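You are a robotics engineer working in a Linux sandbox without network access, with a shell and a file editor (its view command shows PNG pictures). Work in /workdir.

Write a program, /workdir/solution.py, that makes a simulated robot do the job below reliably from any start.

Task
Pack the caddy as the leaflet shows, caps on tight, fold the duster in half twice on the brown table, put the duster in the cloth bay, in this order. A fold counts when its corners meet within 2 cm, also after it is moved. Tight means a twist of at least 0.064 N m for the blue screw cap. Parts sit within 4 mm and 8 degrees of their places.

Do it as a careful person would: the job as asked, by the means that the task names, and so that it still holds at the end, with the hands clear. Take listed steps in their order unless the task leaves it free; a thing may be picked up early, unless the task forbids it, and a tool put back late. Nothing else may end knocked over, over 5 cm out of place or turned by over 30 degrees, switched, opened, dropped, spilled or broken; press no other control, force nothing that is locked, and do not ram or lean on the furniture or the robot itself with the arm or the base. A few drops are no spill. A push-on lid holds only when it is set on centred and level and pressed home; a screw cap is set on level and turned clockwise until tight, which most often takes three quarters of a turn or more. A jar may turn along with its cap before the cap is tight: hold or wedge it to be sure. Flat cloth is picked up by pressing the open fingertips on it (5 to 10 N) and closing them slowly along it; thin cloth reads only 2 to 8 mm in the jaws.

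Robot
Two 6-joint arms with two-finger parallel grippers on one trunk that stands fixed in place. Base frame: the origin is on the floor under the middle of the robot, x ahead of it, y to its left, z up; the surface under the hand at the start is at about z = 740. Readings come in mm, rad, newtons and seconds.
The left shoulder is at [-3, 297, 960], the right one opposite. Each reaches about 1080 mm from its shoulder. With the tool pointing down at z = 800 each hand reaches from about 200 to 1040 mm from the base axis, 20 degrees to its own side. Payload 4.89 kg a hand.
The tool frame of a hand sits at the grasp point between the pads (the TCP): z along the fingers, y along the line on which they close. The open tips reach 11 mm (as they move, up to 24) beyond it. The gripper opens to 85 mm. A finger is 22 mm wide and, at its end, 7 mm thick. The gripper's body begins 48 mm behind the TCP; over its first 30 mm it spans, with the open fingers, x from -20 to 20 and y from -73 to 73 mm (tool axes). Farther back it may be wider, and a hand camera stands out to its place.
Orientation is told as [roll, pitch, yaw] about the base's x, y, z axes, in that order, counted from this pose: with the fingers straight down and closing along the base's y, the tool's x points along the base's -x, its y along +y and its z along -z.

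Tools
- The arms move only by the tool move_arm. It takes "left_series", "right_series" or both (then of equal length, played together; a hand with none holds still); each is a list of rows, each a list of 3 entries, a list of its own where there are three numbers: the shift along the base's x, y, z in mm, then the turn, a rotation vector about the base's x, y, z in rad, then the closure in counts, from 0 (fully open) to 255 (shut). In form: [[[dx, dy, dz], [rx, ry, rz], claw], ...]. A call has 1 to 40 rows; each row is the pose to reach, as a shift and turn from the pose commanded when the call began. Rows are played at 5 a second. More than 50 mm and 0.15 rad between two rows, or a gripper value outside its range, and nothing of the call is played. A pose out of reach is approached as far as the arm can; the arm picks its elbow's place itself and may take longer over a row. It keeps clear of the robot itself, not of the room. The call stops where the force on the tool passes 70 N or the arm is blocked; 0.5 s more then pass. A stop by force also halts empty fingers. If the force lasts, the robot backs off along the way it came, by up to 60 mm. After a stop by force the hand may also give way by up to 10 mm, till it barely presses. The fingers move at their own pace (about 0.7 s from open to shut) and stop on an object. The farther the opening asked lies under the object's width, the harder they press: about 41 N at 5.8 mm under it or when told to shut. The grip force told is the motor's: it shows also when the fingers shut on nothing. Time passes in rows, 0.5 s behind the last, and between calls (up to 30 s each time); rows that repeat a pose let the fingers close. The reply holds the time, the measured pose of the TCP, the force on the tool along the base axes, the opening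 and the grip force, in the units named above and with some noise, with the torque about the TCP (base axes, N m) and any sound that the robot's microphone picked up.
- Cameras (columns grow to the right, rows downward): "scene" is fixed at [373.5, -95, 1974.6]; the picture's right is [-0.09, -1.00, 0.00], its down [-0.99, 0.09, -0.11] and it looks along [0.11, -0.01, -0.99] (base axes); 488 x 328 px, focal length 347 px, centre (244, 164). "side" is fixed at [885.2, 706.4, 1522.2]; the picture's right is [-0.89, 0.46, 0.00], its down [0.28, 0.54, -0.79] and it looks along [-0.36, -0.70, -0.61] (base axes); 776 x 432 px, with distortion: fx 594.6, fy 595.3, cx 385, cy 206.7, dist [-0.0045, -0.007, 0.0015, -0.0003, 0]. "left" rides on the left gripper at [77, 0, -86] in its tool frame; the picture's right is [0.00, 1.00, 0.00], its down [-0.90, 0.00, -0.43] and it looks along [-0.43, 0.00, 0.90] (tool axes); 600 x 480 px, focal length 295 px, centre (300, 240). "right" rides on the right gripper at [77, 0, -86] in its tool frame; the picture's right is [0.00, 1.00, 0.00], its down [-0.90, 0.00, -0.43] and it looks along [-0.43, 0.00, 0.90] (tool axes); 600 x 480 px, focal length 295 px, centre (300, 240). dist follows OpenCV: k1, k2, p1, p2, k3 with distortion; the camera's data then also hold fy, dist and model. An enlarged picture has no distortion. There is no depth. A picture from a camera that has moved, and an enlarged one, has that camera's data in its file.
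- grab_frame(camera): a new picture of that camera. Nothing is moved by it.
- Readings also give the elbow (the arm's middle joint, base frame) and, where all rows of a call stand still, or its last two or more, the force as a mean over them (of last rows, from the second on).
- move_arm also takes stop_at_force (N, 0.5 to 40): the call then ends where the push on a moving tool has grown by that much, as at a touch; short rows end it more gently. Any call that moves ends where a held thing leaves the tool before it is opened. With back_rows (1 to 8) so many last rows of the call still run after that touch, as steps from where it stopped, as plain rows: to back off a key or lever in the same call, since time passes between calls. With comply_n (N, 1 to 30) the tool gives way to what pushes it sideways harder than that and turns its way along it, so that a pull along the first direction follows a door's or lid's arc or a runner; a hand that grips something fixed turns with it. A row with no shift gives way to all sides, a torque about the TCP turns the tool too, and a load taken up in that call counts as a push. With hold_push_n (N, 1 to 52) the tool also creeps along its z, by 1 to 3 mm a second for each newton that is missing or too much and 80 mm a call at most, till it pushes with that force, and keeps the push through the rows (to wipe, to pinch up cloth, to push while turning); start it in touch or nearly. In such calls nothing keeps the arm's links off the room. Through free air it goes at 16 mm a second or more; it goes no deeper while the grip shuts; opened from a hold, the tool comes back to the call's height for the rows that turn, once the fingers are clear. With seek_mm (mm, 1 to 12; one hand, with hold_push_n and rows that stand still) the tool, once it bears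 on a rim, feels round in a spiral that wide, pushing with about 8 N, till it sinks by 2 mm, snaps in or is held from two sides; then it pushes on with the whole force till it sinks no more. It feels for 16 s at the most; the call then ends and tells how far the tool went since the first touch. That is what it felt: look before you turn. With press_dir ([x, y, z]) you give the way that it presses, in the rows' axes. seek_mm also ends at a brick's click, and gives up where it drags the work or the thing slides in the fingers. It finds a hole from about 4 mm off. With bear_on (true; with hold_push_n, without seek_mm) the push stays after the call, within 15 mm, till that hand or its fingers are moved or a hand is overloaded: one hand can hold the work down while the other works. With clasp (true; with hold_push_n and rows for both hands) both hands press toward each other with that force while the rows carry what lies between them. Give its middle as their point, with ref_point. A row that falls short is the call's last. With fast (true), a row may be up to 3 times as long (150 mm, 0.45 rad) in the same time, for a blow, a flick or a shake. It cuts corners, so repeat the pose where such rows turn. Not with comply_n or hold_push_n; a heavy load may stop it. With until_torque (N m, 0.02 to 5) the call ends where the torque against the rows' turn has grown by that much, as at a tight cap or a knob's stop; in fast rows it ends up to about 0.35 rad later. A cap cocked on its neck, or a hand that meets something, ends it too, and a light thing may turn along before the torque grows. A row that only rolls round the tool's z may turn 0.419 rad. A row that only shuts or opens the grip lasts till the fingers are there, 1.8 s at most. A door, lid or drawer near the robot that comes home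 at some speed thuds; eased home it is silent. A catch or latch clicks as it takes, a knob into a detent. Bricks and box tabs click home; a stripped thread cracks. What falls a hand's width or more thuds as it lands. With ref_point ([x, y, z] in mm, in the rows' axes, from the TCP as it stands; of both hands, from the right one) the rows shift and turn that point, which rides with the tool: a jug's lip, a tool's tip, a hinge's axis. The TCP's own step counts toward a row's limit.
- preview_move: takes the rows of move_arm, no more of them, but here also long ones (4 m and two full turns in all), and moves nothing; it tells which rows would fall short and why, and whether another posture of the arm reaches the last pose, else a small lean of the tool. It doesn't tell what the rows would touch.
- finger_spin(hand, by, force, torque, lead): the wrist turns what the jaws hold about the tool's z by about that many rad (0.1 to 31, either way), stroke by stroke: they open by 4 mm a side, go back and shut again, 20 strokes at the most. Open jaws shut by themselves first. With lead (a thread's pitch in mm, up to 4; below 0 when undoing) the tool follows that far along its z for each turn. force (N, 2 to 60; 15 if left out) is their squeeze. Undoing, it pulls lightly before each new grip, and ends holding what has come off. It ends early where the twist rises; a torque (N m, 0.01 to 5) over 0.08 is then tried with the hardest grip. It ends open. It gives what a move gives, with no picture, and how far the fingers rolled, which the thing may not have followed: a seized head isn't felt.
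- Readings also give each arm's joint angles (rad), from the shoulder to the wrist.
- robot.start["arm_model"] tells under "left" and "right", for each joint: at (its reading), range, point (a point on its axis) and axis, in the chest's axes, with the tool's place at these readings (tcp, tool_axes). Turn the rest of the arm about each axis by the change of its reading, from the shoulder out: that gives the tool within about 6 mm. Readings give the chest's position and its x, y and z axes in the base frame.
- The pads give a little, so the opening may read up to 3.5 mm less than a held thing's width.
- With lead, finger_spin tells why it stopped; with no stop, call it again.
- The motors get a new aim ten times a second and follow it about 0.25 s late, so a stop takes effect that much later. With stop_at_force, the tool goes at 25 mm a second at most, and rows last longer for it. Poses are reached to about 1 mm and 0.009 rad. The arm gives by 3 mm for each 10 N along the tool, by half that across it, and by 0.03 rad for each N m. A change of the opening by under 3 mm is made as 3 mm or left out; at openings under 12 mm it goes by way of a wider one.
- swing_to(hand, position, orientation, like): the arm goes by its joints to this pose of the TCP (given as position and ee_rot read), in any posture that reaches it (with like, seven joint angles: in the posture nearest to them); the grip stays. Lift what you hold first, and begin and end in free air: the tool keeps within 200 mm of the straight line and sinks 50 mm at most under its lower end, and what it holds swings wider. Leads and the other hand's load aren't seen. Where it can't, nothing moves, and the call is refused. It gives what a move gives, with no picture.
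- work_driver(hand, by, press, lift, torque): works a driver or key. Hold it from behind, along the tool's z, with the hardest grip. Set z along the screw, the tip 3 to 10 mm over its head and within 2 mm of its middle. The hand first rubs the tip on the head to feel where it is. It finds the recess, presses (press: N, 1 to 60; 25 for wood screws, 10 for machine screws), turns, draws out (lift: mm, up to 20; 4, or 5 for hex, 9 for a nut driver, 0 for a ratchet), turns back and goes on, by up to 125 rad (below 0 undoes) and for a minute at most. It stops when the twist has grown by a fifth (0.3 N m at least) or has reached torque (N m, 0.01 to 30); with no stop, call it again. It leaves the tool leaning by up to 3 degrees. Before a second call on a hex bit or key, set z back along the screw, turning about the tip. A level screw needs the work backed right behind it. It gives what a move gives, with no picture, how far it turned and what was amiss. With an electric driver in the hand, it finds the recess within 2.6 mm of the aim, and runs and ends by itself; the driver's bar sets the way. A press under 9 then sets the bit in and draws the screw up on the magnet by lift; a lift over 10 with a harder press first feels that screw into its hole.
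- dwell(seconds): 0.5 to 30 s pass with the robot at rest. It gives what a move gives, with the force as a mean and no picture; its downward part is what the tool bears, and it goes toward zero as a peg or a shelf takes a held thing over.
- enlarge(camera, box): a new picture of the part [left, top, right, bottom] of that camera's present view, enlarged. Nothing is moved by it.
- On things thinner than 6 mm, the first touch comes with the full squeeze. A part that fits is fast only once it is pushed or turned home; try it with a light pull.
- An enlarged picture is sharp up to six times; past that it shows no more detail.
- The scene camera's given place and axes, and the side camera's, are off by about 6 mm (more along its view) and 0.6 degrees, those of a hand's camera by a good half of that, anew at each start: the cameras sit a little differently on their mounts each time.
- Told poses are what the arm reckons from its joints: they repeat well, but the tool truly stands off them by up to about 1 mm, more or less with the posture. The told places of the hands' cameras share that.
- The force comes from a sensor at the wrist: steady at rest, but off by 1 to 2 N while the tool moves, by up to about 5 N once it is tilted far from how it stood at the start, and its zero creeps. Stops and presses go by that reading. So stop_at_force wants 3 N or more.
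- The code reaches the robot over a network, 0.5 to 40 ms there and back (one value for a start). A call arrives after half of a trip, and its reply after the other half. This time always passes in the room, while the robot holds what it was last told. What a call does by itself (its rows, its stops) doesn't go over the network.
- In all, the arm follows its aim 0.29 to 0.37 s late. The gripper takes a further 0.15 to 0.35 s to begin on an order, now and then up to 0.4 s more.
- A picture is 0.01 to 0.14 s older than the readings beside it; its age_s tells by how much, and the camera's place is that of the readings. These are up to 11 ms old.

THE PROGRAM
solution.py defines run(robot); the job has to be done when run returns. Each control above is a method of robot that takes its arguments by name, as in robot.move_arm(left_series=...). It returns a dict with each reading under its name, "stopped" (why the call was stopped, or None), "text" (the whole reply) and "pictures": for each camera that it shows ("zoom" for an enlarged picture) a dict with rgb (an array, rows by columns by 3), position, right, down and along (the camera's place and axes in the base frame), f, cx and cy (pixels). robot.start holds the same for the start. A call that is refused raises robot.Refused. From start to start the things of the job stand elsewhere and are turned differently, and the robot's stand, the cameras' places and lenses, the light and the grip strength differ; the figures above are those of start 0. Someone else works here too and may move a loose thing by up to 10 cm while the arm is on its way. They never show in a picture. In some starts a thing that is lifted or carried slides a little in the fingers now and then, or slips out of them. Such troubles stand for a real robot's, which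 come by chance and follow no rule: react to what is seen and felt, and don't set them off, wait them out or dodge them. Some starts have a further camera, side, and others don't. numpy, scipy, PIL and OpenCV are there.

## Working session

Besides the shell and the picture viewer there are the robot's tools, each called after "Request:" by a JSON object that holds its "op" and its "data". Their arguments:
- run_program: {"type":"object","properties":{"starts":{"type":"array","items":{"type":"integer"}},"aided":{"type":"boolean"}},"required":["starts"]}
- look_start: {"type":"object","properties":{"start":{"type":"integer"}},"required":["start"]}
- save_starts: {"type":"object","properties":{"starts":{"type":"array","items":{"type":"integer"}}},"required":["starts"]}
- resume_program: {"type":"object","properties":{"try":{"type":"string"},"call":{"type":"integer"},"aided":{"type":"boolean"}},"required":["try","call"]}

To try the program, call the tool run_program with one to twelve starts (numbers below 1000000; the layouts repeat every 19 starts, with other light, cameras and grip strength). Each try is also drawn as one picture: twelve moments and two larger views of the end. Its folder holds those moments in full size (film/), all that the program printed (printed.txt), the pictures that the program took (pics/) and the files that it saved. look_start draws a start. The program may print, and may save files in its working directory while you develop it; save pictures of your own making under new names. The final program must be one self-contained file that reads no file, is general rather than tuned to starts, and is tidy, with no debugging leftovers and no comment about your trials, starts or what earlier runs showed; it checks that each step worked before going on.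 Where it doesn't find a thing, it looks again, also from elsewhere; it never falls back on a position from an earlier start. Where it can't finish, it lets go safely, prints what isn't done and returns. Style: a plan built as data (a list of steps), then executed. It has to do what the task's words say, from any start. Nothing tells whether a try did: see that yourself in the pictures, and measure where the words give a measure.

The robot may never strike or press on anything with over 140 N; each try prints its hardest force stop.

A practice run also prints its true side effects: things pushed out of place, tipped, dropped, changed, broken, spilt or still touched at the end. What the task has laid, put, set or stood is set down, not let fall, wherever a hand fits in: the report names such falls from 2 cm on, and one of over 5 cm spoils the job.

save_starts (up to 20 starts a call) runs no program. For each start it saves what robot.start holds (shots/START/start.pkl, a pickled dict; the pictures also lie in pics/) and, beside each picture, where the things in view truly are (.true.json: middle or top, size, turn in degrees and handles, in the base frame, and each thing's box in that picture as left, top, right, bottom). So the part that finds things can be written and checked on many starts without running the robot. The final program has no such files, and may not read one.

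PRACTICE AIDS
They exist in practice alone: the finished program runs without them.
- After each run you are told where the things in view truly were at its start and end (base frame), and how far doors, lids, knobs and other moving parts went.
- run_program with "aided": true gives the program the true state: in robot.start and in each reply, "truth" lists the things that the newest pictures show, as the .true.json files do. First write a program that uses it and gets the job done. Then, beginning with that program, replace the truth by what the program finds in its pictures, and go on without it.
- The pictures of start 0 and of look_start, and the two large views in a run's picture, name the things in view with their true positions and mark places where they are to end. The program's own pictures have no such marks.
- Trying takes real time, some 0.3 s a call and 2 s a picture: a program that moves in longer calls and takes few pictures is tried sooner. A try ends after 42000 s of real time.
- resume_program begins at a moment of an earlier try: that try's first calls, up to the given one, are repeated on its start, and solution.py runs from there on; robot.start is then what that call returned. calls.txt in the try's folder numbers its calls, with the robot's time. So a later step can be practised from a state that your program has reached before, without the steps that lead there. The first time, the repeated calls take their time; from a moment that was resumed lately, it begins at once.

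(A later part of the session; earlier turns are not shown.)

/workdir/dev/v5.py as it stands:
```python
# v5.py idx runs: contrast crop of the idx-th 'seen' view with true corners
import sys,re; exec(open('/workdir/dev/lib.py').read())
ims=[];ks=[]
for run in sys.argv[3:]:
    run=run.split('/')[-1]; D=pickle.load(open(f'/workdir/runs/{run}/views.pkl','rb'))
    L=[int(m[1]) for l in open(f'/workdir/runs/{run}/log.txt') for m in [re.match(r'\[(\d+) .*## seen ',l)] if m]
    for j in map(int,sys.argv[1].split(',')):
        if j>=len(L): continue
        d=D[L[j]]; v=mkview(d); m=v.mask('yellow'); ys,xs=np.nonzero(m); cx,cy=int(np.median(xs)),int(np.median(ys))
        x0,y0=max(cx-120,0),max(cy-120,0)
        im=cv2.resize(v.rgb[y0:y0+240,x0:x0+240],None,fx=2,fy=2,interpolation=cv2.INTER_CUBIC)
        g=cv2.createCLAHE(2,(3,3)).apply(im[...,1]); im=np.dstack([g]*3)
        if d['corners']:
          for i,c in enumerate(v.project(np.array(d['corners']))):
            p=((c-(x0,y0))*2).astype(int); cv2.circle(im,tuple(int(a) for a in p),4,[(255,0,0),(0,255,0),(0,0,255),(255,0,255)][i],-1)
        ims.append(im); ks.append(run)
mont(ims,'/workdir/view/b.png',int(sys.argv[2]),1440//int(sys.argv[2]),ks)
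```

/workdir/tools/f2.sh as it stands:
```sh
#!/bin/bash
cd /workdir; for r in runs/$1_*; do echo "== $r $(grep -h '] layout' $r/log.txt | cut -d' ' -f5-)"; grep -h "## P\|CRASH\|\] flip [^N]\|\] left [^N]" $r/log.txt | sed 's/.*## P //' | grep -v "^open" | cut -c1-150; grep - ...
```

Request:
{"op": "run_program", "data": {"starts": [0,1,2,3,4,9,10,12], "aided": true}}

```text
start 0: the program ran to its end; ended at 219 s after 77 calls; force stops 0; side effects: kit cloth is still touched; picture: runs/038_start0/film.png
truly, at the start (base frame, mm): dropper bottle middle [524.0, -175.0, 785.0], turned 159.0 degrees; red spray can middle [521.0, -246.0, 793.0], turned -53.0 degrees; dust blower middle [550.0, -386.0, 796.0], turned -77.0 degrees; polish jar middle [549.0, -483.0, 764.0], turned -93.0 degrees; swab tube middle [526.0, -563.0, 778.0], turned -131.0 degrees; soft dusting brush middle [442.0, -434.0, 759.0], turned -2.0 degrees; stiff flux brush middle [478.0, -435.0, 759.0], turned -2.0 degrees; blue screw cap middle [465.0, -153.0, 750.0], turned -114.0 degrees; red snap cap middle [433.0, -266.0, 755.0], turned -157.0 degrees; green push cap middle [587.0, -145.0, 748.0], turned 104.0 degrees; duster middle [630.0, 72.0, 741.0], its own corners [[440.0, 213.0, 742.0], [489.0, -107.0, 741.0], [809.0, -63.0, 741.0], [760.0, 256.0, 741.0]], 100% lying open; brown table top [744.0, -170.0, 740.0], turned -90.0 degrees; cloth bay top [709.0, -283.0, 746.0], turned -90.0 degrees; brush rest middle [461.0, -420.0, 749.0], turned -92.0 degrees; teal caddy middle [709.0, -360.0, 766.0], turned -90.0 degrees; label middle [652.0, 375.0, 815.0], turned -90.0 degrees
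truly, at the end (base frame, mm): dropper bottle middle [524.0, -175.0, 785.0], turned 159.0 degrees; red spray can middle [521.0, -246.0, 793.0], turned -53.0 degrees; dust blower middle [550.0, -386.0, 796.0], turned -77.0 degrees; polish jar middle [549.0, -483.0, 764.0], turned -93.0 degrees; swab tube middle [526.0, -563.0, 778.0], turned -131.0 degrees; soft dusting brush middle [442.0, -434.0, 759.0], turned -2.0 degrees; stiff flux brush middle [478.0, -435.0, 759.0], turned -2.0 degrees; blue screw cap middle [465.0, -153.0, 750.0], turned -114.0 degrees; red snap cap middle [433.0, -266.0, 755.0], turned -157.0 degrees; green push cap middle [587.0, -145.0, 748.0], turned 104.0 degrees; duster middle [450.0, -41.0, 754.0], its own corners [[370.0, -47.0, 747.0], [413.0, -108.0, 810.0], [415.0, -116.0, 817.0], [371.0, -58.0, 761.0]], 25% lying open; brown table top [744.0, -170.0, 740.0], turned -90.0 degrees; cloth bay top [709.0, -283.0, 746.0], turned -90.0 degrees; brush rest middle [461.0, -420.0, 749.0], turned -92.0 degrees; mailer right front ear middle [467.0, 589.0, 741.0], turned to -0.0 degrees (shut 90.0, open 0.0); wire reel middle [504.0, 395.0, 750.0], turned -90.0 degrees
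truly, parts that move: mailer right front ear turns from 90 (shut) to 0 (open) degrees: -0 at the start, -0 to -0 on the way, -0 at the end; mailer right inner wall turns from 90 (shut) to 0 (open) degrees: 0 at the start, 0 to 0 on the way, 0 at the end

start 1: the program ran to its end; ended at 230 s after 77 calls; force stops 0; side effects: kit cloth is still touched; picture: runs/038_start1/film.png
truly, at the start (base frame, mm): dropper bottle middle [515.0, -220.0, 785.0], turned 104.0 degrees; red spray can middle [499.0, -285.0, 793.0], turned -97.0 degrees; dust blower middle [504.0, -374.0, 796.0], turned -99.0 degrees; polish jar middle [503.0, -467.0, 764.0], turned -89.0 degrees; swab tube middle [515.0, -548.0, 778.0], turned -178.0 degrees; soft dusting brush middle [380.0, -454.0, 759.0], turned 5.0 degrees; stiff flux brush middle [416.0, -451.0, 759.0], turned 5.0 degrees; blue screw cap middle [461.0, -177.0, 750.0], turned -1.0 degrees; red snap cap middle [403.0, -265.0, 755.0], turned -92.0 degrees; green push cap middle [402.0, -334.0, 748.0], turned 150.0 degrees; duster middle [589.0, 70.0, 741.0], its own corners [[439.0, 253.0, 742.0], [410.0, -69.0, 741.0], [731.0, -105.0, 741.0], [760.0, 216.0, 741.0]], 100% lying open; brown table top [694.0, -170.0, 740.0], turned -90.0 degrees; cloth bay top [659.0, -283.0, 746.0], turned -90.0 degrees; brush rest middle [397.0, -438.0, 749.0], turned -85.0 degrees; teal caddy middle [659.0, -360.0, 766.0], turned -90.0 degrees; label middle [602.0, 375.0, 815.0], turned -90.0 degrees
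truly, at the end (base frame, mm): dropper bottle middle [515.0, -220.0, 785.0], turned 104.0 degrees; red spray can middle [499.0, -285.0, 793.0], turned -97.0 degrees; dust blower middle [504.0, -374.0, 796.0], turned -99.0 degrees; polish jar middle [503.0, -467.0, 764.0], turned -89.0 degrees; swab tube middle [515.0, -548.0, 778.0], turned -178.0 degrees; soft dusting brush middle [380.0, -454.0, 759.0], turned 5.0 degrees; stiff flux brush middle [416.0, -451.0, 759.0], turned 5.0 degrees; blue screw cap middle [462.0, -184.0, 750.0], turned 16.0 degrees; red snap cap middle [403.0, -265.0, 755.0], turned -92.0 degrees; green push cap middle [402.0, -334.0, 748.0], turned 150.0 degrees; duster middle [394.0, -77.0, 754.0], its own corners [[344.0, -160.0, 797.0], [325.0, -87.0, 721.0], [323.0, -100.0, 723.0], [347.0, -174.0, 788.0]], 27% lying open; brown table top [694.0, -170.0, 740.0], turned -90.0 degrees; cloth bay top [659.0, -283.0, 746.0], turned -90.0 degrees; brush rest middle [397.0, -438.0, 749.0], turned -85.0 degrees; mailer right front ear middle [417.0, 589.0, 741.0], turned to -0.0 degrees (shut 90.0, open 0.0); mailer right inner wall middle [506.0, 511.0, 741.0], turned to 0.0 degrees (shut 90.0, open 0.0)
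truly, parts that move: mailer right inner wall turns from 90 (shut) to 0 (open) degrees: 0 at the start, 0 to 0 on the way, 0 at the end; mailer right wall top turns from 90 (shut) to 0 (open) degrees: 0 at the start, 0 to 0 on the way, 0 at the end; mailer right outer wall turns from 90 (shut) to 0 (open) degrees: -0 at the start, -0 to -0 on the way, -0 at the end; mailer right front ear turns from 90 (shut) to 0 (open) degrees: -0 at the start, -0 to -0 on the way, -0 at the end

start 2: the program ran to its end; ended at 224 s after 79 calls; force stops 0; side effects: kit cloth is still touched; picture: runs/038_start2/film.png
truly, at the start (base frame, mm): dropper bottle middle [447.0, -169.0, 785.0], turned -148.0 degrees; red spray can middle [425.0, -260.0, 793.0], turned -79.0 degrees; dust blower middle [445.0, -377.0, 796.0], turned -66.0 degrees; polish jar middle [442.0, -506.0, 764.0], turned -73.0 degrees; swab tube middle [500.0, -574.0, 778.0], turned 102.0 degrees; soft dusting brush middle [337.0, -445.0, 759.0], turned 5.0 degrees; stiff flux brush middle [373.0, -442.0, 759.0], turned 5.0 degrees; blue screw cap middle [382.0, -158.0, 750.0], turned 176.0 degrees; red snap cap middle [341.0, -270.0, 755.0], turned -101.0 degrees; green push cap middle [371.0, -337.0, 748.0], turned -84.0 degrees; duster middle [538.0, 67.0, 741.0], its own corners [[350.0, 212.0, 742.0], [394.0, -109.0, 741.0], [715.0, -72.0, 741.0], [671.0, 249.0, 741.0]], 100% lying open; brown table top [644.0, -170.0, 740.0], turned -90.0 degrees; cloth bay top [609.0, -283.0, 746.0], turned -90.0 degrees; brush rest middle [355.0, -428.0, 749.0], turned -85.0 degrees; teal caddy middle [609.0, -360.0, 766.0], turned -90.0 degrees; cleaning kit leaflet middle [859.0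, -245.0, 873.0], turned -87.0 degrees
truly, at the end (base frame, mm): dropper bottle middle [447.0, -169.0, 785.0], turned -148.0 degrees; red spray can middle [425.0, -260.0, 793.0], turned -79.0 degrees; dust blower middle [445.0, -377.0, 796.0], turned -66.0 degrees; polish jar middle [442.0, -506.0, 764.0], turned -73.0 degrees; swab tube middle [500.0, -574.0, 778.0], turned 102.0 degrees; soft dusting brush middle [337.0, -445.0, 759.0], turned 5.0 degrees; stiff flux brush middle [373.0, -442.0, 759.0], turned 5.0 degrees; blue screw cap middle [382.0, -158.0, 750.0], turned 176.0 degrees; red snap cap middle [341.0, -270.0, 755.0], turned -101.0 degrees; green push cap middle [371.0, -337.0, 748.0], turned -84.0 degrees; duster middle [332.0, -29.0, 749.0], its own corners [[260.0, -47.0, 728.0], [290.0, -128.0, 744.0], [298.0, -87.0, 808.0], [260.0, -61.0, 736.0]], 25% lying open; brown table top [644.0, -170.0, 740.0], turned -90.0 degrees; cloth bay top [609.0, -283.0, 746.0], turned -90.0 degrees; label middle [552.0, 375.0, 815.0], turned -90.0 degrees; mailer right inner wall middle [456.0, 511.0, 741.0], turned to 0.0 degrees (shut 90.0, open 0.0); mailer right wall top middle [456.0, 545.0, 741.0], turned to 0.0 degrees (shut 90.0, open 0.0)
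truly, parts that move: mailer right inner wall turns from 90 (shut) to 0 (open) degrees: 0 at the start, 0 to 0 on the way, 0 at the end; mailer right wall top turns from 90 (shut) to 0 (open) degrees: 0 at the start, 0 to 0 on the way, 0 at the end

start 3: the program ran to its end; ended at 231 s after 77 calls; force stops 0; side effects: kit cloth is still touched; picture: runs/038_start3/film.png
truly, at the start (base frame, mm): dropper bottle middle [615.0, -258.0, 785.0], turned -92.0 degrees; red spray can middle [586.0, -331.0, 793.0], turned -90.0 degrees; dust blower middle [604.0, -444.0, 796.0], turned -102.0 degrees; polish jar middle [602.0, -536.0, 764.0], turned -87.0 degrees; swab tube middle [499.0, -617.0, 778.0], turned -28.0 degrees; soft dusting brush middle [486.0, -509.0, 759.0], turned 0.0 degrees; stiff flux brush middle [522.0, -509.0, 759.0], turned 0.0 degrees; blue screw cap middle [699.0, -194.0, 750.0], turned -167.0 degrees; red snap cap middle [510.0, -319.0, 755.0], turned 51.0 degrees; green push cap middle [527.0, -398.0, 748.0], turned 42.0 degrees; duster middle [707.0, -5.0, 741.0], its own corners [[530.0, 153.0, 742.0], [550.0, -170.0, 741.0], [873.0, -156.0, 741.0], [853.0, 166.0, 741.0]], 100% lying open; brown table top [794.0, -220.0, 740.0], turned -90.0 degrees; cloth bay top [759.0, -333.0, 746.0], turned -90.0 degrees; brush rest middle [505.0, -494.0, 749.0], turned -90.0 degrees; label middle [702.0, 325.0, 815.0], turned -90.0 degrees; wire reel middle [554.0, 345.0, 750.0], turned -90.0 degrees
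truly, at the end (base frame, mm): dropper bottle middle [615.0, -258.0, 785.0], turned -92.0 degrees; red spray can middle [586.0, -331.0, 793.0], turned -90.0 degrees; dust blower middle [604.0, -444.0, 796.0], turned -102.0 degrees; polish jar middle [602.0, -536.0, 764.0], turned -87.0 degrees; swab tube middle [499.0, -617.0, 778.0], turned -28.0 degrees; soft dusting brush middle [486.0, -509.0, 759.0], turned 0.0 degrees; stiff flux brush middle [522.0, -509.0, 759.0], turned 0.0 degrees; blue screw cap middle [699.0, -194.0, 750.0], turned -167.0 degrees; red snap cap middle [510.0, -319.0, 755.0], turned 51.0 degrees; green push cap middle [527.0, -398.0, 748.0], turned 42.0 degrees; duster middle [514.0, -110.0, 760.0], its own corners [[453.0, -108.0, 785.0], [466.0, -158.0, 812.0], [458.0, -160.0, 818.0], [460.0, -116.0, 796.0]], 21% lying open; brown table top [794.0, -220.0, 740.0], turned -90.0 degrees; cloth bay top [759.0, -333.0, 746.0], turned -90.0 degrees; mailer right front ear middle [517.0, 539.0, 741.0], turned to -0.0 degrees (shut 90.0, open 0.0); brush rest middle [505.0, -494.0, 749.0], turned -90.0 degrees; mailer front wall middle [516.0, 660.0, 741.0], turned to 0.0 degrees (shut 90.0, open 0.0)
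truly, parts that move: mailer right front ear turns from 90 (shut) to 0 (open) degrees: -0 at the start, -0 to -0 on the way, -0 at the end; mailer front wall turns from 90 (shut) to 0 (open) degrees: 0 at the start, 0 to 0 on the way, 0 at the end; mailer right outer wall turns from 90 (shut) to 0 (open) degrees: -0 at the start, -0 to -0 on the way, -0 at the end

start 4: the program ran to its end; ended at 229 s after 77 calls; force stops 0; side effects: kit cloth is still touched; picture: runs/038_start4/film.png
truly, at the start (base frame, mm): dropper bottle middle [474.0, -166.0, 785.0], turned 12.0 degrees; red spray can middle [602.0, -267.0, 793.0], turned -123.0 degrees; dust blower middle [589.0, -367.0, 796.0], turned -97.0 degrees; polish jar middle [593.0, -482.0, 764.0], turned -112.0 degrees; swab tube middle [577.0, -556.0, 778.0], turned -37.0 degrees; soft dusting brush middle [494.0, -460.0, 759.0], turned 0.0 degrees; stiff flux brush middle [530.0, -460.0, 759.0], turned 0.0 degrees; blue screw cap middle [538.0, -230.0, 750.0], turned 104.0 degrees; red snap cap middle [593.0, -157.0, 755.0], turned -96.0 degrees; green push cap middle [526.0, -328.0, 748.0], turned -92.0 degrees; duster middle [669.0, 82.0, 741.0], its own corners [[504.0, 251.0, 742.0], [503.0, -72.0, 741.0], [826.0, -80.0, 741.0], [827.0, 243.0, 741.0]], 100% lying open; brown table top [794.0, -170.0, 740.0], turned -90.0 degrees; cloth bay top [759.0, -283.0, 746.0], turned -90.0 degrees; brush rest middle [513.0, -445.0, 749.0], turned -90.0 degrees; teal caddy middle [759.0, -360.0, 766.0], turned -90.0 degrees
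truly, at the end (base frame, mm): dropper bottle middle [476.0, -164.0, 785.0], turned 9.0 degrees; red spray can middle [602.0, -267.0, 793.0], turned -123.0 degrees; dust blower middle [589.0, -367.0, 796.0], turned -97.0 degrees; polish jar middle [593.0, -482.0, 764.0], turned -112.0 degrees; swab tube middle [577.0, -556.0, 778.0], turned -37.0 degrees; soft dusting brush middle [494.0, -460.0, 759.0], turned 0.0 degrees; stiff flux brush middle [530.0, -460.0, 759.0], turned 0.0 degrees; blue screw cap middle [538.0, -230.0, 750.0], turned 104.0 degrees; red snap cap middle [593.0, -157.0, 755.0], turned -96.0 degrees; green push cap middle [526.0, -328.0, 748.0], turned -92.0 degrees; duster middle [510.0, -42.0, 753.0], its own corners [[452.0, -132.0, 820.0], [434.0, -84.0, 740.0], [424.0, -85.0, 742.0], [450.0, -128.0, 817.0]], 28% lying open; brown table top [794.0, -170.0, 740.0], turned -90.0 degrees; cloth bay top [759.0, -283.0, 746.0], turned -90.0 degrees; brush rest middle [513.0, -445.0, 749.0], turned -90.0 degrees; mailer right front ear middle [517.0, 589.0, 741.0], turned to -0.0 degrees (shut 90.0, open 0.0); wire reel middle [554.0, 395.0, 750.0], turned -90.0 degrees
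truly, parts that move: mailer right inner wall turns from 90 (shut) to 0 (open) degrees: 0 at the start, 0 to 0 on the way, 0 at the end; mailer right wall top turns from 90 (shut) to 0 (open) degrees: 0 at the start, 0 to 0 on the way, 0 at the end; mailer right front ear turns from 90 (shut) to 0 (open) degrees: -0 at the start, -0 to -0 on the way, -0 at the end

start 9: the program ran to its end; ended at 222 s after 76 calls; force stops 0; side effects: kit cloth is still touched; picture: runs/038_start9/film.png
truly, at the start (base frame, mm): dropper bottle middle [526.0, -212.0, 785.0], turned 101.0 degrees; red spray can middle [600.0, -306.0, 793.0], turned -70.0 degrees; dust blower middle [604.0, -468.0, 796.0], turned -93.0 degrees; polish jar middle [600.0, -553.0, 764.0], turned -98.0 degrees; swab tube middle [502.0, -616.0, 778.0], turned 142.0 degrees; soft dusting brush middle [486.0, -494.0, 759.0], turned 4.0 degrees; stiff flux brush middle [522.0, -492.0, 759.0], turned 4.0 degrees; blue screw cap middle [605.0, -238.0, 750.0], turned 103.0 degrees; red snap cap middle [521.0, -309.0, 755.0], turned -9.0 degrees; green push cap middle [643.0, -632.0, 748.0], turned -140.0 degrees; duster middle [713.0, 30.0, 741.0], its own corners [[529.0, 179.0, 742.0], [564.0, -142.0, 741.0], [886.0, -113.0, 741.0], [851.0, 208.0, 741.0]], 100% lying open; brown table top [794.0, -220.0, 740.0], turned -90.0 degrees; cloth bay top [759.0, -333.0, 746.0], turned -90.0 degrees; brush rest middle [504.0, -478.0, 749.0], turned -86.0 degrees; teal caddy middle [759.0, -410.0, 766.0], turned -90.0 degrees
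truly, at the end (base frame, mm): dropper bottle middle [526.0, -212.0, 785.0], turned 101.0 degrees; red spray can middle [600.0, -306.0, 793.0], turned -70.0 degrees; dust blower middle [604.0, -468.0, 796.0], turned -93.0 degrees; polish jar middle [600.0, -553.0, 764.0], turned -98.0 degrees; swab tube middle [502.0, -616.0, 778.0], turned 142.0 degrees; soft dusting brush middle [486.0, -494.0, 759.0], turned 4.0 degrees; stiff flux brush middle [522.0, -492.0, 759.0], turned 4.0 degrees; blue screw cap middle [605.0, -238.0, 750.0], turned 103.0 degrees; red snap cap middle [521.0, -309.0, 755.0], turned -9.0 degrees; green push cap middle [643.0, -632.0, 748.0], turned -140.0 degrees; duster middle [508.0, -101.0, 754.0], its own corners [[467.0, -173.0, 815.0], [465.0, -159.0, 803.0], [465.0, -168.0, 810.0], [472.0, -177.0, 816.0]], 24% lying open; brown table top [794.0, -220.0, 740.0], turned -90.0 degrees; cloth bay top [759.0, -333.0, 746.0], turned -90.0 degrees; brush rest middle [504.0, -478.0, 749.0], turned -86.0 degrees; mailer right front ear middle [517.0, 539.0, 741.0], turned to -0.0 degrees (shut 90.0, open 0.0); mailer front wall middle [516.0, 660.0, 741.0], turned to 0.0 degrees (shut 90.0, open 0.0)
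truly, parts that move: mailer right front ear turns from 90 (shut) to 0 (open) degrees: -0 at the start, -0 to -0 on the way, -0 at the end; mailer front wall turns from 90 (shut) to 0 (open) degrees: 0 at the start, 0 to 0 on the way, 0 at the end; mailer right outer wall turns from 90 (shut) to 0 (open) degrees: -0 at the start, -0 to -0 on the way, -0 at the end

start 10: the program ran to its end; ended at 222 s after 79 calls; force stops 0; side effects: kit cloth is still touched; picture: runs/038_start10/film.png
truly, at the start (base frame, mm): dropper bottle middle [426.0, -310.0, 785.0], turned -79.0 degrees; red spray can middle [434.0, -378.0, 793.0], turned -79.0 degrees; dust blower middle [431.0, -478.0, 796.0], turned -79.0 degrees; polish jar middle [352.0, -247.0, 764.0], turned 94.0 degrees; swab tube middle [491.0, -689.0, 778.0], turned -55.0 degrees; soft dusting brush middle [352.0, -608.0, 759.0], turned -13.0 degrees; stiff flux brush middle [387.0, -616.0, 759.0], turned -13.0 degrees; blue screw cap middle [494.0, -236.0, 750.0], turned 42.0 degrees; red snap cap middle [349.0, -320.0, 755.0], turned -10.0 degrees; green push cap middle [335.0, -394.0, 748.0], turned -100.0 degrees; duster middle [554.0, -30.0, 741.0], its own corners [[378.0, 128.0, 742.0], [397.0, -195.0, 741.0], [720.0, -182.0, 741.0], [701.0, 141.0, 741.0]], 100% lying open; brown table top [644.0, -270.0, 740.0], turned -90.0 degrees; cloth bay top [609.0, -383.0, 746.0], turned -90.0 degrees; brush rest middle [373.0, -597.0, 749.0], turned -103.0 degrees; teal caddy middle [609.0, -460.0, 766.0], turned -90.0 degrees; label middle [552.0, 275.0, 815.0], turned -90.0 degrees
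truly, at the end (base frame, mm): dropper bottle middle [426.0, -310.0, 785.0], turned -79.0 degrees; red spray can middle [434.0, -378.0, 793.0], turned -79.0 degrees; dust blower middle [431.0, -478.0, 796.0], turned -79.0 degrees; polish jar middle [352.0, -247.0, 764.0], turned 94.0 degrees; swab tube middle [491.0, -689.0, 778.0], turned -55.0 degrees; soft dusting brush middle [352.0, -608.0, 759.0], turned -13.0 degrees; stiff flux brush middle [387.0, -616.0, 759.0], turned -13.0 degrees; blue screw cap middle [494.0, -236.0, 750.0], turned 42.0 degrees; red snap cap middle [349.0, -320.0, 755.0], turned -10.0 degrees; green push cap middle [335.0, -394.0, 748.0], turned -100.0 degrees; duster middle [346.0, -143.0, 758.0], its own corners [[280.0, -171.0, 771.0], [311.0, -200.0, 806.0], [313.0, -206.0, 818.0], [281.0, -166.0, 776.0]], 22% lying open; brown table top [644.0, -270.0, 740.0], turned -90.0 degrees; cloth bay top [609.0, -383.0, 746.0], turned -90.0 degrees; mailer right outer wall middle [456.0, 480.0, 741.0], turned to -0.0 degrees (shut 90.0, open 0.0); mailer right front ear middle [367.0, 489.0, 741.0], turned to -0.0 degrees (shut 90.0, open 0.0); mailer right wall top middle [456.0, 445.0, 741.0], turned to 0.0 degrees (shut 90.0, open 0.0)
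truly, parts that move: mailer right outer wall turns from 90 (shut) to 0 (open) degrees: -0 at the start, -0 to -0 on the way, -0 at the end; mailer right front ear turns from 90 (shut) to 0 (open) degrees: -0 at the start, -0 to -0 on the way, -0 at the end; mailer right wall top turns from 90 (shut) to 0 (open) degrees: 0 at the start, 0 to 0 on the way, 0 at the end

start 12: the program ran to its end; ended at 236 s after 80 calls; force stops 0; side effects: kit cloth is still touched; picture: runs/038_start12/film.png
truly, at the start (base frame, mm): dropper bottle middle [580.0, -298.0, 785.0], turned -116.0 degrees; red spray can middle [547.0, -405.0, 793.0], turned -128.0 degrees; dust blower middle [590.0, -515.0, 796.0], turned -100.0 degrees; polish jar middle [600.0, -629.0, 764.0], turned 131.0 degrees; swab tube middle [560.0, -739.0, 778.0], turned 141.0 degrees; soft dusting brush middle [481.0, -615.0, 759.0], turned 6.0 degrees; stiff flux brush middle [517.0, -611.0, 759.0], turned 6.0 degrees; blue screw cap middle [519.0, -305.0, 750.0], turned -83.0 degrees; red snap cap middle [492.0, -727.0, 755.0], turned -5.0 degrees; green push cap middle [498.0, -472.0, 748.0], turned -100.0 degrees; duster middle [683.0, -79.0, 741.0], its own corners [[513.0, 85.0, 742.0], [521.0, -238.0, 741.0], [844.0, -237.0, 741.0], [837.0, 86.0, 741.0]], 100% lying open; brown table top [794.0, -320.0, 740.0], turned -90.0 degrees; cloth bay top [759.0, -433.0, 746.0], turned -90.0 degrees; label middle [702.0, 225.0, 815.0], turned -90.0 degrees; wire reel middle [554.0, 245.0, 750.0], turned -90.0 degrees; label feeder middle [745.0, 225.0, 777.0], turned -90.0 degrees
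truly, at the end (base frame, mm): dropper bottle middle [579.0, -304.0, 785.0], turned -115.0 degrees; red spray can middle [547.0, -405.0, 793.0], turned -128.0 degrees; dust blower middle [590.0, -515.0, 796.0], turned -100.0 degrees; polish jar middle [600.0, -629.0, 764.0], turned 131.0 degrees; swab tube middle [560.0, -739.0, 778.0], turned 141.0 degrees; soft dusting brush middle [481.0, -615.0, 759.0], turned 6.0 degrees; stiff flux brush middle [517.0, -611.0, 759.0], turned 6.0 degrees; blue screw cap middle [519.0, -305.0, 750.0], turned -83.0 degrees; red snap cap middle [492.0, -727.0, 755.0], turned -5.0 degrees; green push cap middle [498.0, -472.0, 748.0], turned -100.0 degrees; duster middle [523.0, -225.0, 756.0], its own corners [[458.0, -276.0, 796.0], [438.0, -243.0, 741.0], [430.0, -248.0, 746.0], [462.0, -290.0, 807.0]], 25% lying open; brown table top [794.0, -320.0, 740.0], turned -90.0 degrees; cloth bay top [759.0, -433.0, 746.0], turned -90.0 degrees; brush rest middle [498.0, -598.0, 749.0], turned -84.0 degrees; mailer front wall middle [516.0, 560.0, 741.0], turned to 0.0 degrees (shut 90.0, open 0.0); mailer right front ear middle [517.0, 439.0, 741.0], turned to -0.0 degrees (shut 90.0, open 0.0)
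truly, parts that move: mailer right front ear turns from 90 (shut) to 0 (open) degrees: -0 at the start, -0 to -0 on the way, -0 at the end; mailer right inner wall turns from 90 (shut) to 0 (open) degrees: 0 at the start, 0 to 0 on the way, 0 at the end; mailer right outer wall turns from 90 (shut) to 0 (open) degrees: -0 at the start, -0 to -0 on the way, -0 at the end; mailer right wall top turns from 90 (shut) to 0 (open) degrees: 0 at the start, 0 to 0 on the way, 0 at the end; mailer front wall turns from 90 (shut) to 0 (open) degrees: 0 at the start, 0 to 0 on the way, 0 at the end
```

```bash
cd /workdir && tools/f2.sh 038 | grep -v "preview.*every row" | cut -c1-140; python dev/v5.py 3 4 runs/038_start{0,1,2,3,4,9,10,12}
```

```text
== runs/038_start0 {}
hook tip (5,296,5) c0 (7,317,19) c3 (0,310,19) c1 (-2,10,-2) c2 (-2,2,10) w 2.90 46.00
pinch tip (5,296,5) c0 (7,317,19) c3 (0,310,19) c1 (3,13,1) c2 (5,5,13) w 2.90 3.60
preview 0 left hand would fall short: row 16, 17, 18, 19, 20, 21, 22, 
preview 25 left hand would fall short: row 15, 16, 17, 18, 19, 20, 21, 
down tip (1,83,100) c0 (6,82,126) c3 (-3,81,118) c1 (3,13,1) c2 (5,5,12) w 2.40 3.60
swept tip (1,61,100) c0 (-1,123,9) c3 (-16,84,24) c1 (3,13,1) c2 (3,5,6) w 12.40 17.60
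seen 3d 117 c1 [-324,294,1] rel [[0,-8,5],[-21,70,23],[-7,109,8]] top 771 open 0.28 w 84.50
lifted 3d 108 c1 [-293,254,70] rel [[2,-8,7],[-42,50,-49],[-43,61,-63]] top 817 open 0.25 w 1.90
== runs/038_start1 {'end': 0, 'lean': (10, 12)}
hook tip (-1,297,1) c0 (4,317,12) c3 (-4,310,14) c1 (-3,13,-4) c2 (-5,5,4) w 2.20 45.50
pinch tip (-1,297,1) c0 (4,317,12) c3 (-4,310,14) c1 (-2,12,-4) c2 (-5,4,4) w 2.20 1.90
down tip (0,10,9) c0 (2,10,34) c3 (-6,10,24) c1 (0,12,-8) c2 (-1,4,-8) w 2.20 1.90
swept tip (0,-40,8) c0 (0,-45,11) c3 (0,-45,-29) c1 (-3,9,-21) c2 (-4,1,-22) w 12.60 18.10
seen 3d 55 c1 [-329,288,-21] rel [[0,-8,-2],[-3,-53,-15],[-11,-53,0]] top 763 open 0.29 w 85.10
lifted 3d 112 c1 [-332,274,-18] rel [[-2,-13,2],[22,-87,67],[19,-73,76]] top 808 open 0.27 w 2.20
== runs/038_start10 {'lean': (0, 15)}
hook tip (2,305,3) c0 (3,315,18) c3 (-4,313,15) c1 (-5,15,-4) c2 (-6,8,5) w 2.40 45.50
pinch tip (2,305,3) c0 (3,315,18) c3 (-4,313,15) c1 (2,18,0) c2 (1,11,8) w 2.40 4.00
preview 0 left hand would fall short: row 15, 16, 17, 18, 19, 20, 21, 
preview 25 left hand would fall short: row 13, 14, 15, 16, 17, 18, 19, 
down tip (0,106,109) c0 (-1,106,128) c3 (-8,105,122) c1 (1,19,0) c2 (0,12,8) w 2.40 2.00
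swept tip (-1,84,109) c0 (-6,97,6) c3 (-9,95,9) c1 (1,19,-2) c2 (0,12,3) w 12.30 18.00
seen 3d 84 c1 [-327,300,-2] rel [[-1,-7,5],[-12,75,11],[-9,77,8]] top 784 open 0.27 w 85.10
lifted 3d 67 c1 [-297,261,66] rel [[2,-6,12],[-30,34,-30],[-31,29,-35]] top 818 open 0.22 w 2.40
== runs/038_start12 {'end': 10, 'lean': (10, 12)}
hook tip (1,299,5) c0 (0,319,20) c3 (-3,316,19) c1 (-2,6,-1) c2 (-10,5,6) w 2.90 45.40
pinch tip (1,299,5) c0 (0,320,20) c3 (-2,317,19) c1 (1,8,1) c2 (-4,8,12) w 2.90 3.20
down tip (1,20,9) c0 (2,16,34) c3 (0,17,30) c1 (0,13,-1) c2 (-8,12,-2) w 2.60 2.90
swept tip (-1,-31,7) c0 (10,-39,28) c3 (8,-41,28) c1 (2,3,1) c2 (-5,4,3) w 12.50 17.90
seen 3d 32 c1 [-324,282,1] rel [[-8,0,2],[0,-9,31],[-2,-12,25]] top 772 open 0.24 w 85.10
lifted 3d 85 c1 [-321,267,1] rel [[-8,-5,5],[24,-47,66],[20,-33,55]] top 814 open 0.25 w 3.20
== runs/038_start2 {}
hook tip (2,307,1) c0 (2,313,11) c3 (-2,312,13) c1 (-3,15,-9) c2 (-4,8,0) w 2.40 45.50
pinch tip (2,307,1) c0 (2,313,11) c3 (-2,312,13) c1 (-2,18,-7) c2 (-3,10,2) w 2.40 2.10
preview 0 left hand would fall short: row 14, 15, 16, 17, 18, 19, 20, 
preview 25 left hand would fall short: row 13, 14, 15, 16, 17, 18, 19, 
down tip (3,120,113) c0 (1,119,124) c3 (-3,119,123) c1 (-4,25,-21) c2 (-9,18,-14) w 2.40 2.10
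swept tip (2,77,113) c0 (-3,138,4) c3 (-15,118,5) c1 (-5,25,-20) c2 (-9,18,-15) w 12.20 17.80
seen 3d 122 c1 [-335,304,-20] rel [[-4,-7,5],[-12,93,25],[0,113,24]] top 775 open 0.27 w 85.00
lifted 3d 97 c1 [-317,233,4] rel [[8,41,64],[-30,67,-8],[-30,81,-16]] top 809 open 0.25 w 1.80
== runs/038_start3 {'end': 35}
hook tip (-2,300,4) c0 (0,319,19) c3 (-5,315,19) c1 (-2,3,-2) c2 (-13,3,3) w 3.00 45.90
pinch tip (-2,300,4) c0 (0,320,19) c3 (-4,316,19) c1 (3,8,1) c2 (-6,7,10) w 3.00 8.50
preview 0 left hand would fall short: row 18, 19, 20, 21, 22, 23 (row 
preview 25 left hand would fall short: row 14, 15, 16, 17, 18, 19, 20, 
down tip (-5,64,86) c0 (1,57,109) c3 (-4,56,105) c1 (2,10,1) c2 (-8,9,7) w 2.20 8.10
swept tip (-6,43,85) c0 (8,86,7) c3 (1,67,11) c1 (2,10,1) c2 (-8,9,3) w 12.60 18.10
seen 3d 78 c1 [-324,289,1] rel [[-11,0,2],[-1,57,10],[6,76,6]] top 770 open 0.25 w 85.10
lifted 3d 62 c1 [-293,252,72] rel [[-8,-2,6],[-6,42,-16],[-13,50,-27]] top 818 open 0.21 w 4.10
== runs/038_start4 {'height': (14, 20), 'rel': (14, 18)}
hook tip (-3,301,5) c0 (-2,319,18) c3 (-5,316,18) c1 (-2,3,-2) c2 (-13,3,1) w 2.50 45.40
pinch tip (-3,301,5) c0 (-1,320,18) c3 (-5,316,18) c1 (3,8,1) c2 (-6,7,10) w 2.50 2.90
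preview 25 left hand would fall short: row 16, 17, 18, 19, 20, 21, 22, 
down tip (-8,21,11) c0 (-1,14,32) c3 (-6,14,28) c1 (3,10,0) c2 (-7,8,1) w 2.50 2.90
swept tip (-8,-15,10) c0 (-8,-11,0) c3 (-10,-10,-3) c1 (1,10,-1) c2 (-9,8,-3) w 14.40 17.60
seen 3d 24 c1 [-325,289,0] rel [[-11,-1,-1],[-13,-20,-3],[-11,-21,0]] top 762 open 0.28 w 85.00
lifted 3d 95 c1 [-324,275,1] rel [[-10,-1,2],[16,-44,77],[18,-48,80]] top 820 open 0.28 w 2.50
== runs/038_start9 {'end': 30, 'lean': (8, 12)}
hook tip (3,297,5) c0 (5,317,20) c3 (-1,310,17) c1 (-1,1,-1) c2 (0,-5,9) w 2.20 45.90
pinch tip (3,297,5) c0 (5,317,20) c3 (-1,310,17) c1 (5,7,1) c2 (6,1,11) w 2.20 7.80
preview 0 left hand would fall short: row 19, 20, 21, 22, 23 (row 19: 
preview 25 left hand would fall short: row 19, 20, 21, 22, 23 (row 19: 
down tip (1,42,72) c0 (6,34,96) c3 (-1,34,88) c1 (5,7,1) c2 (5,1,9) w 2.20 6.70
swept tip (1,34,72) c0 (9,-4,4) c3 (13,-9,2) c1 (5,7,0) c2 (5,0,2) w 12.60 17.80
seen 3d 18 c1 [-324,290,0] rel [[0,-7,2],[7,-17,2],[3,-12,4]] top 765 open 0.27 w 84.70
lifted 3d 23 c1 [-294,251,63] rel [[0,-9,7],[7,-18,13],[2,-14,12]] top 816 open 0.24 w 3.00
```

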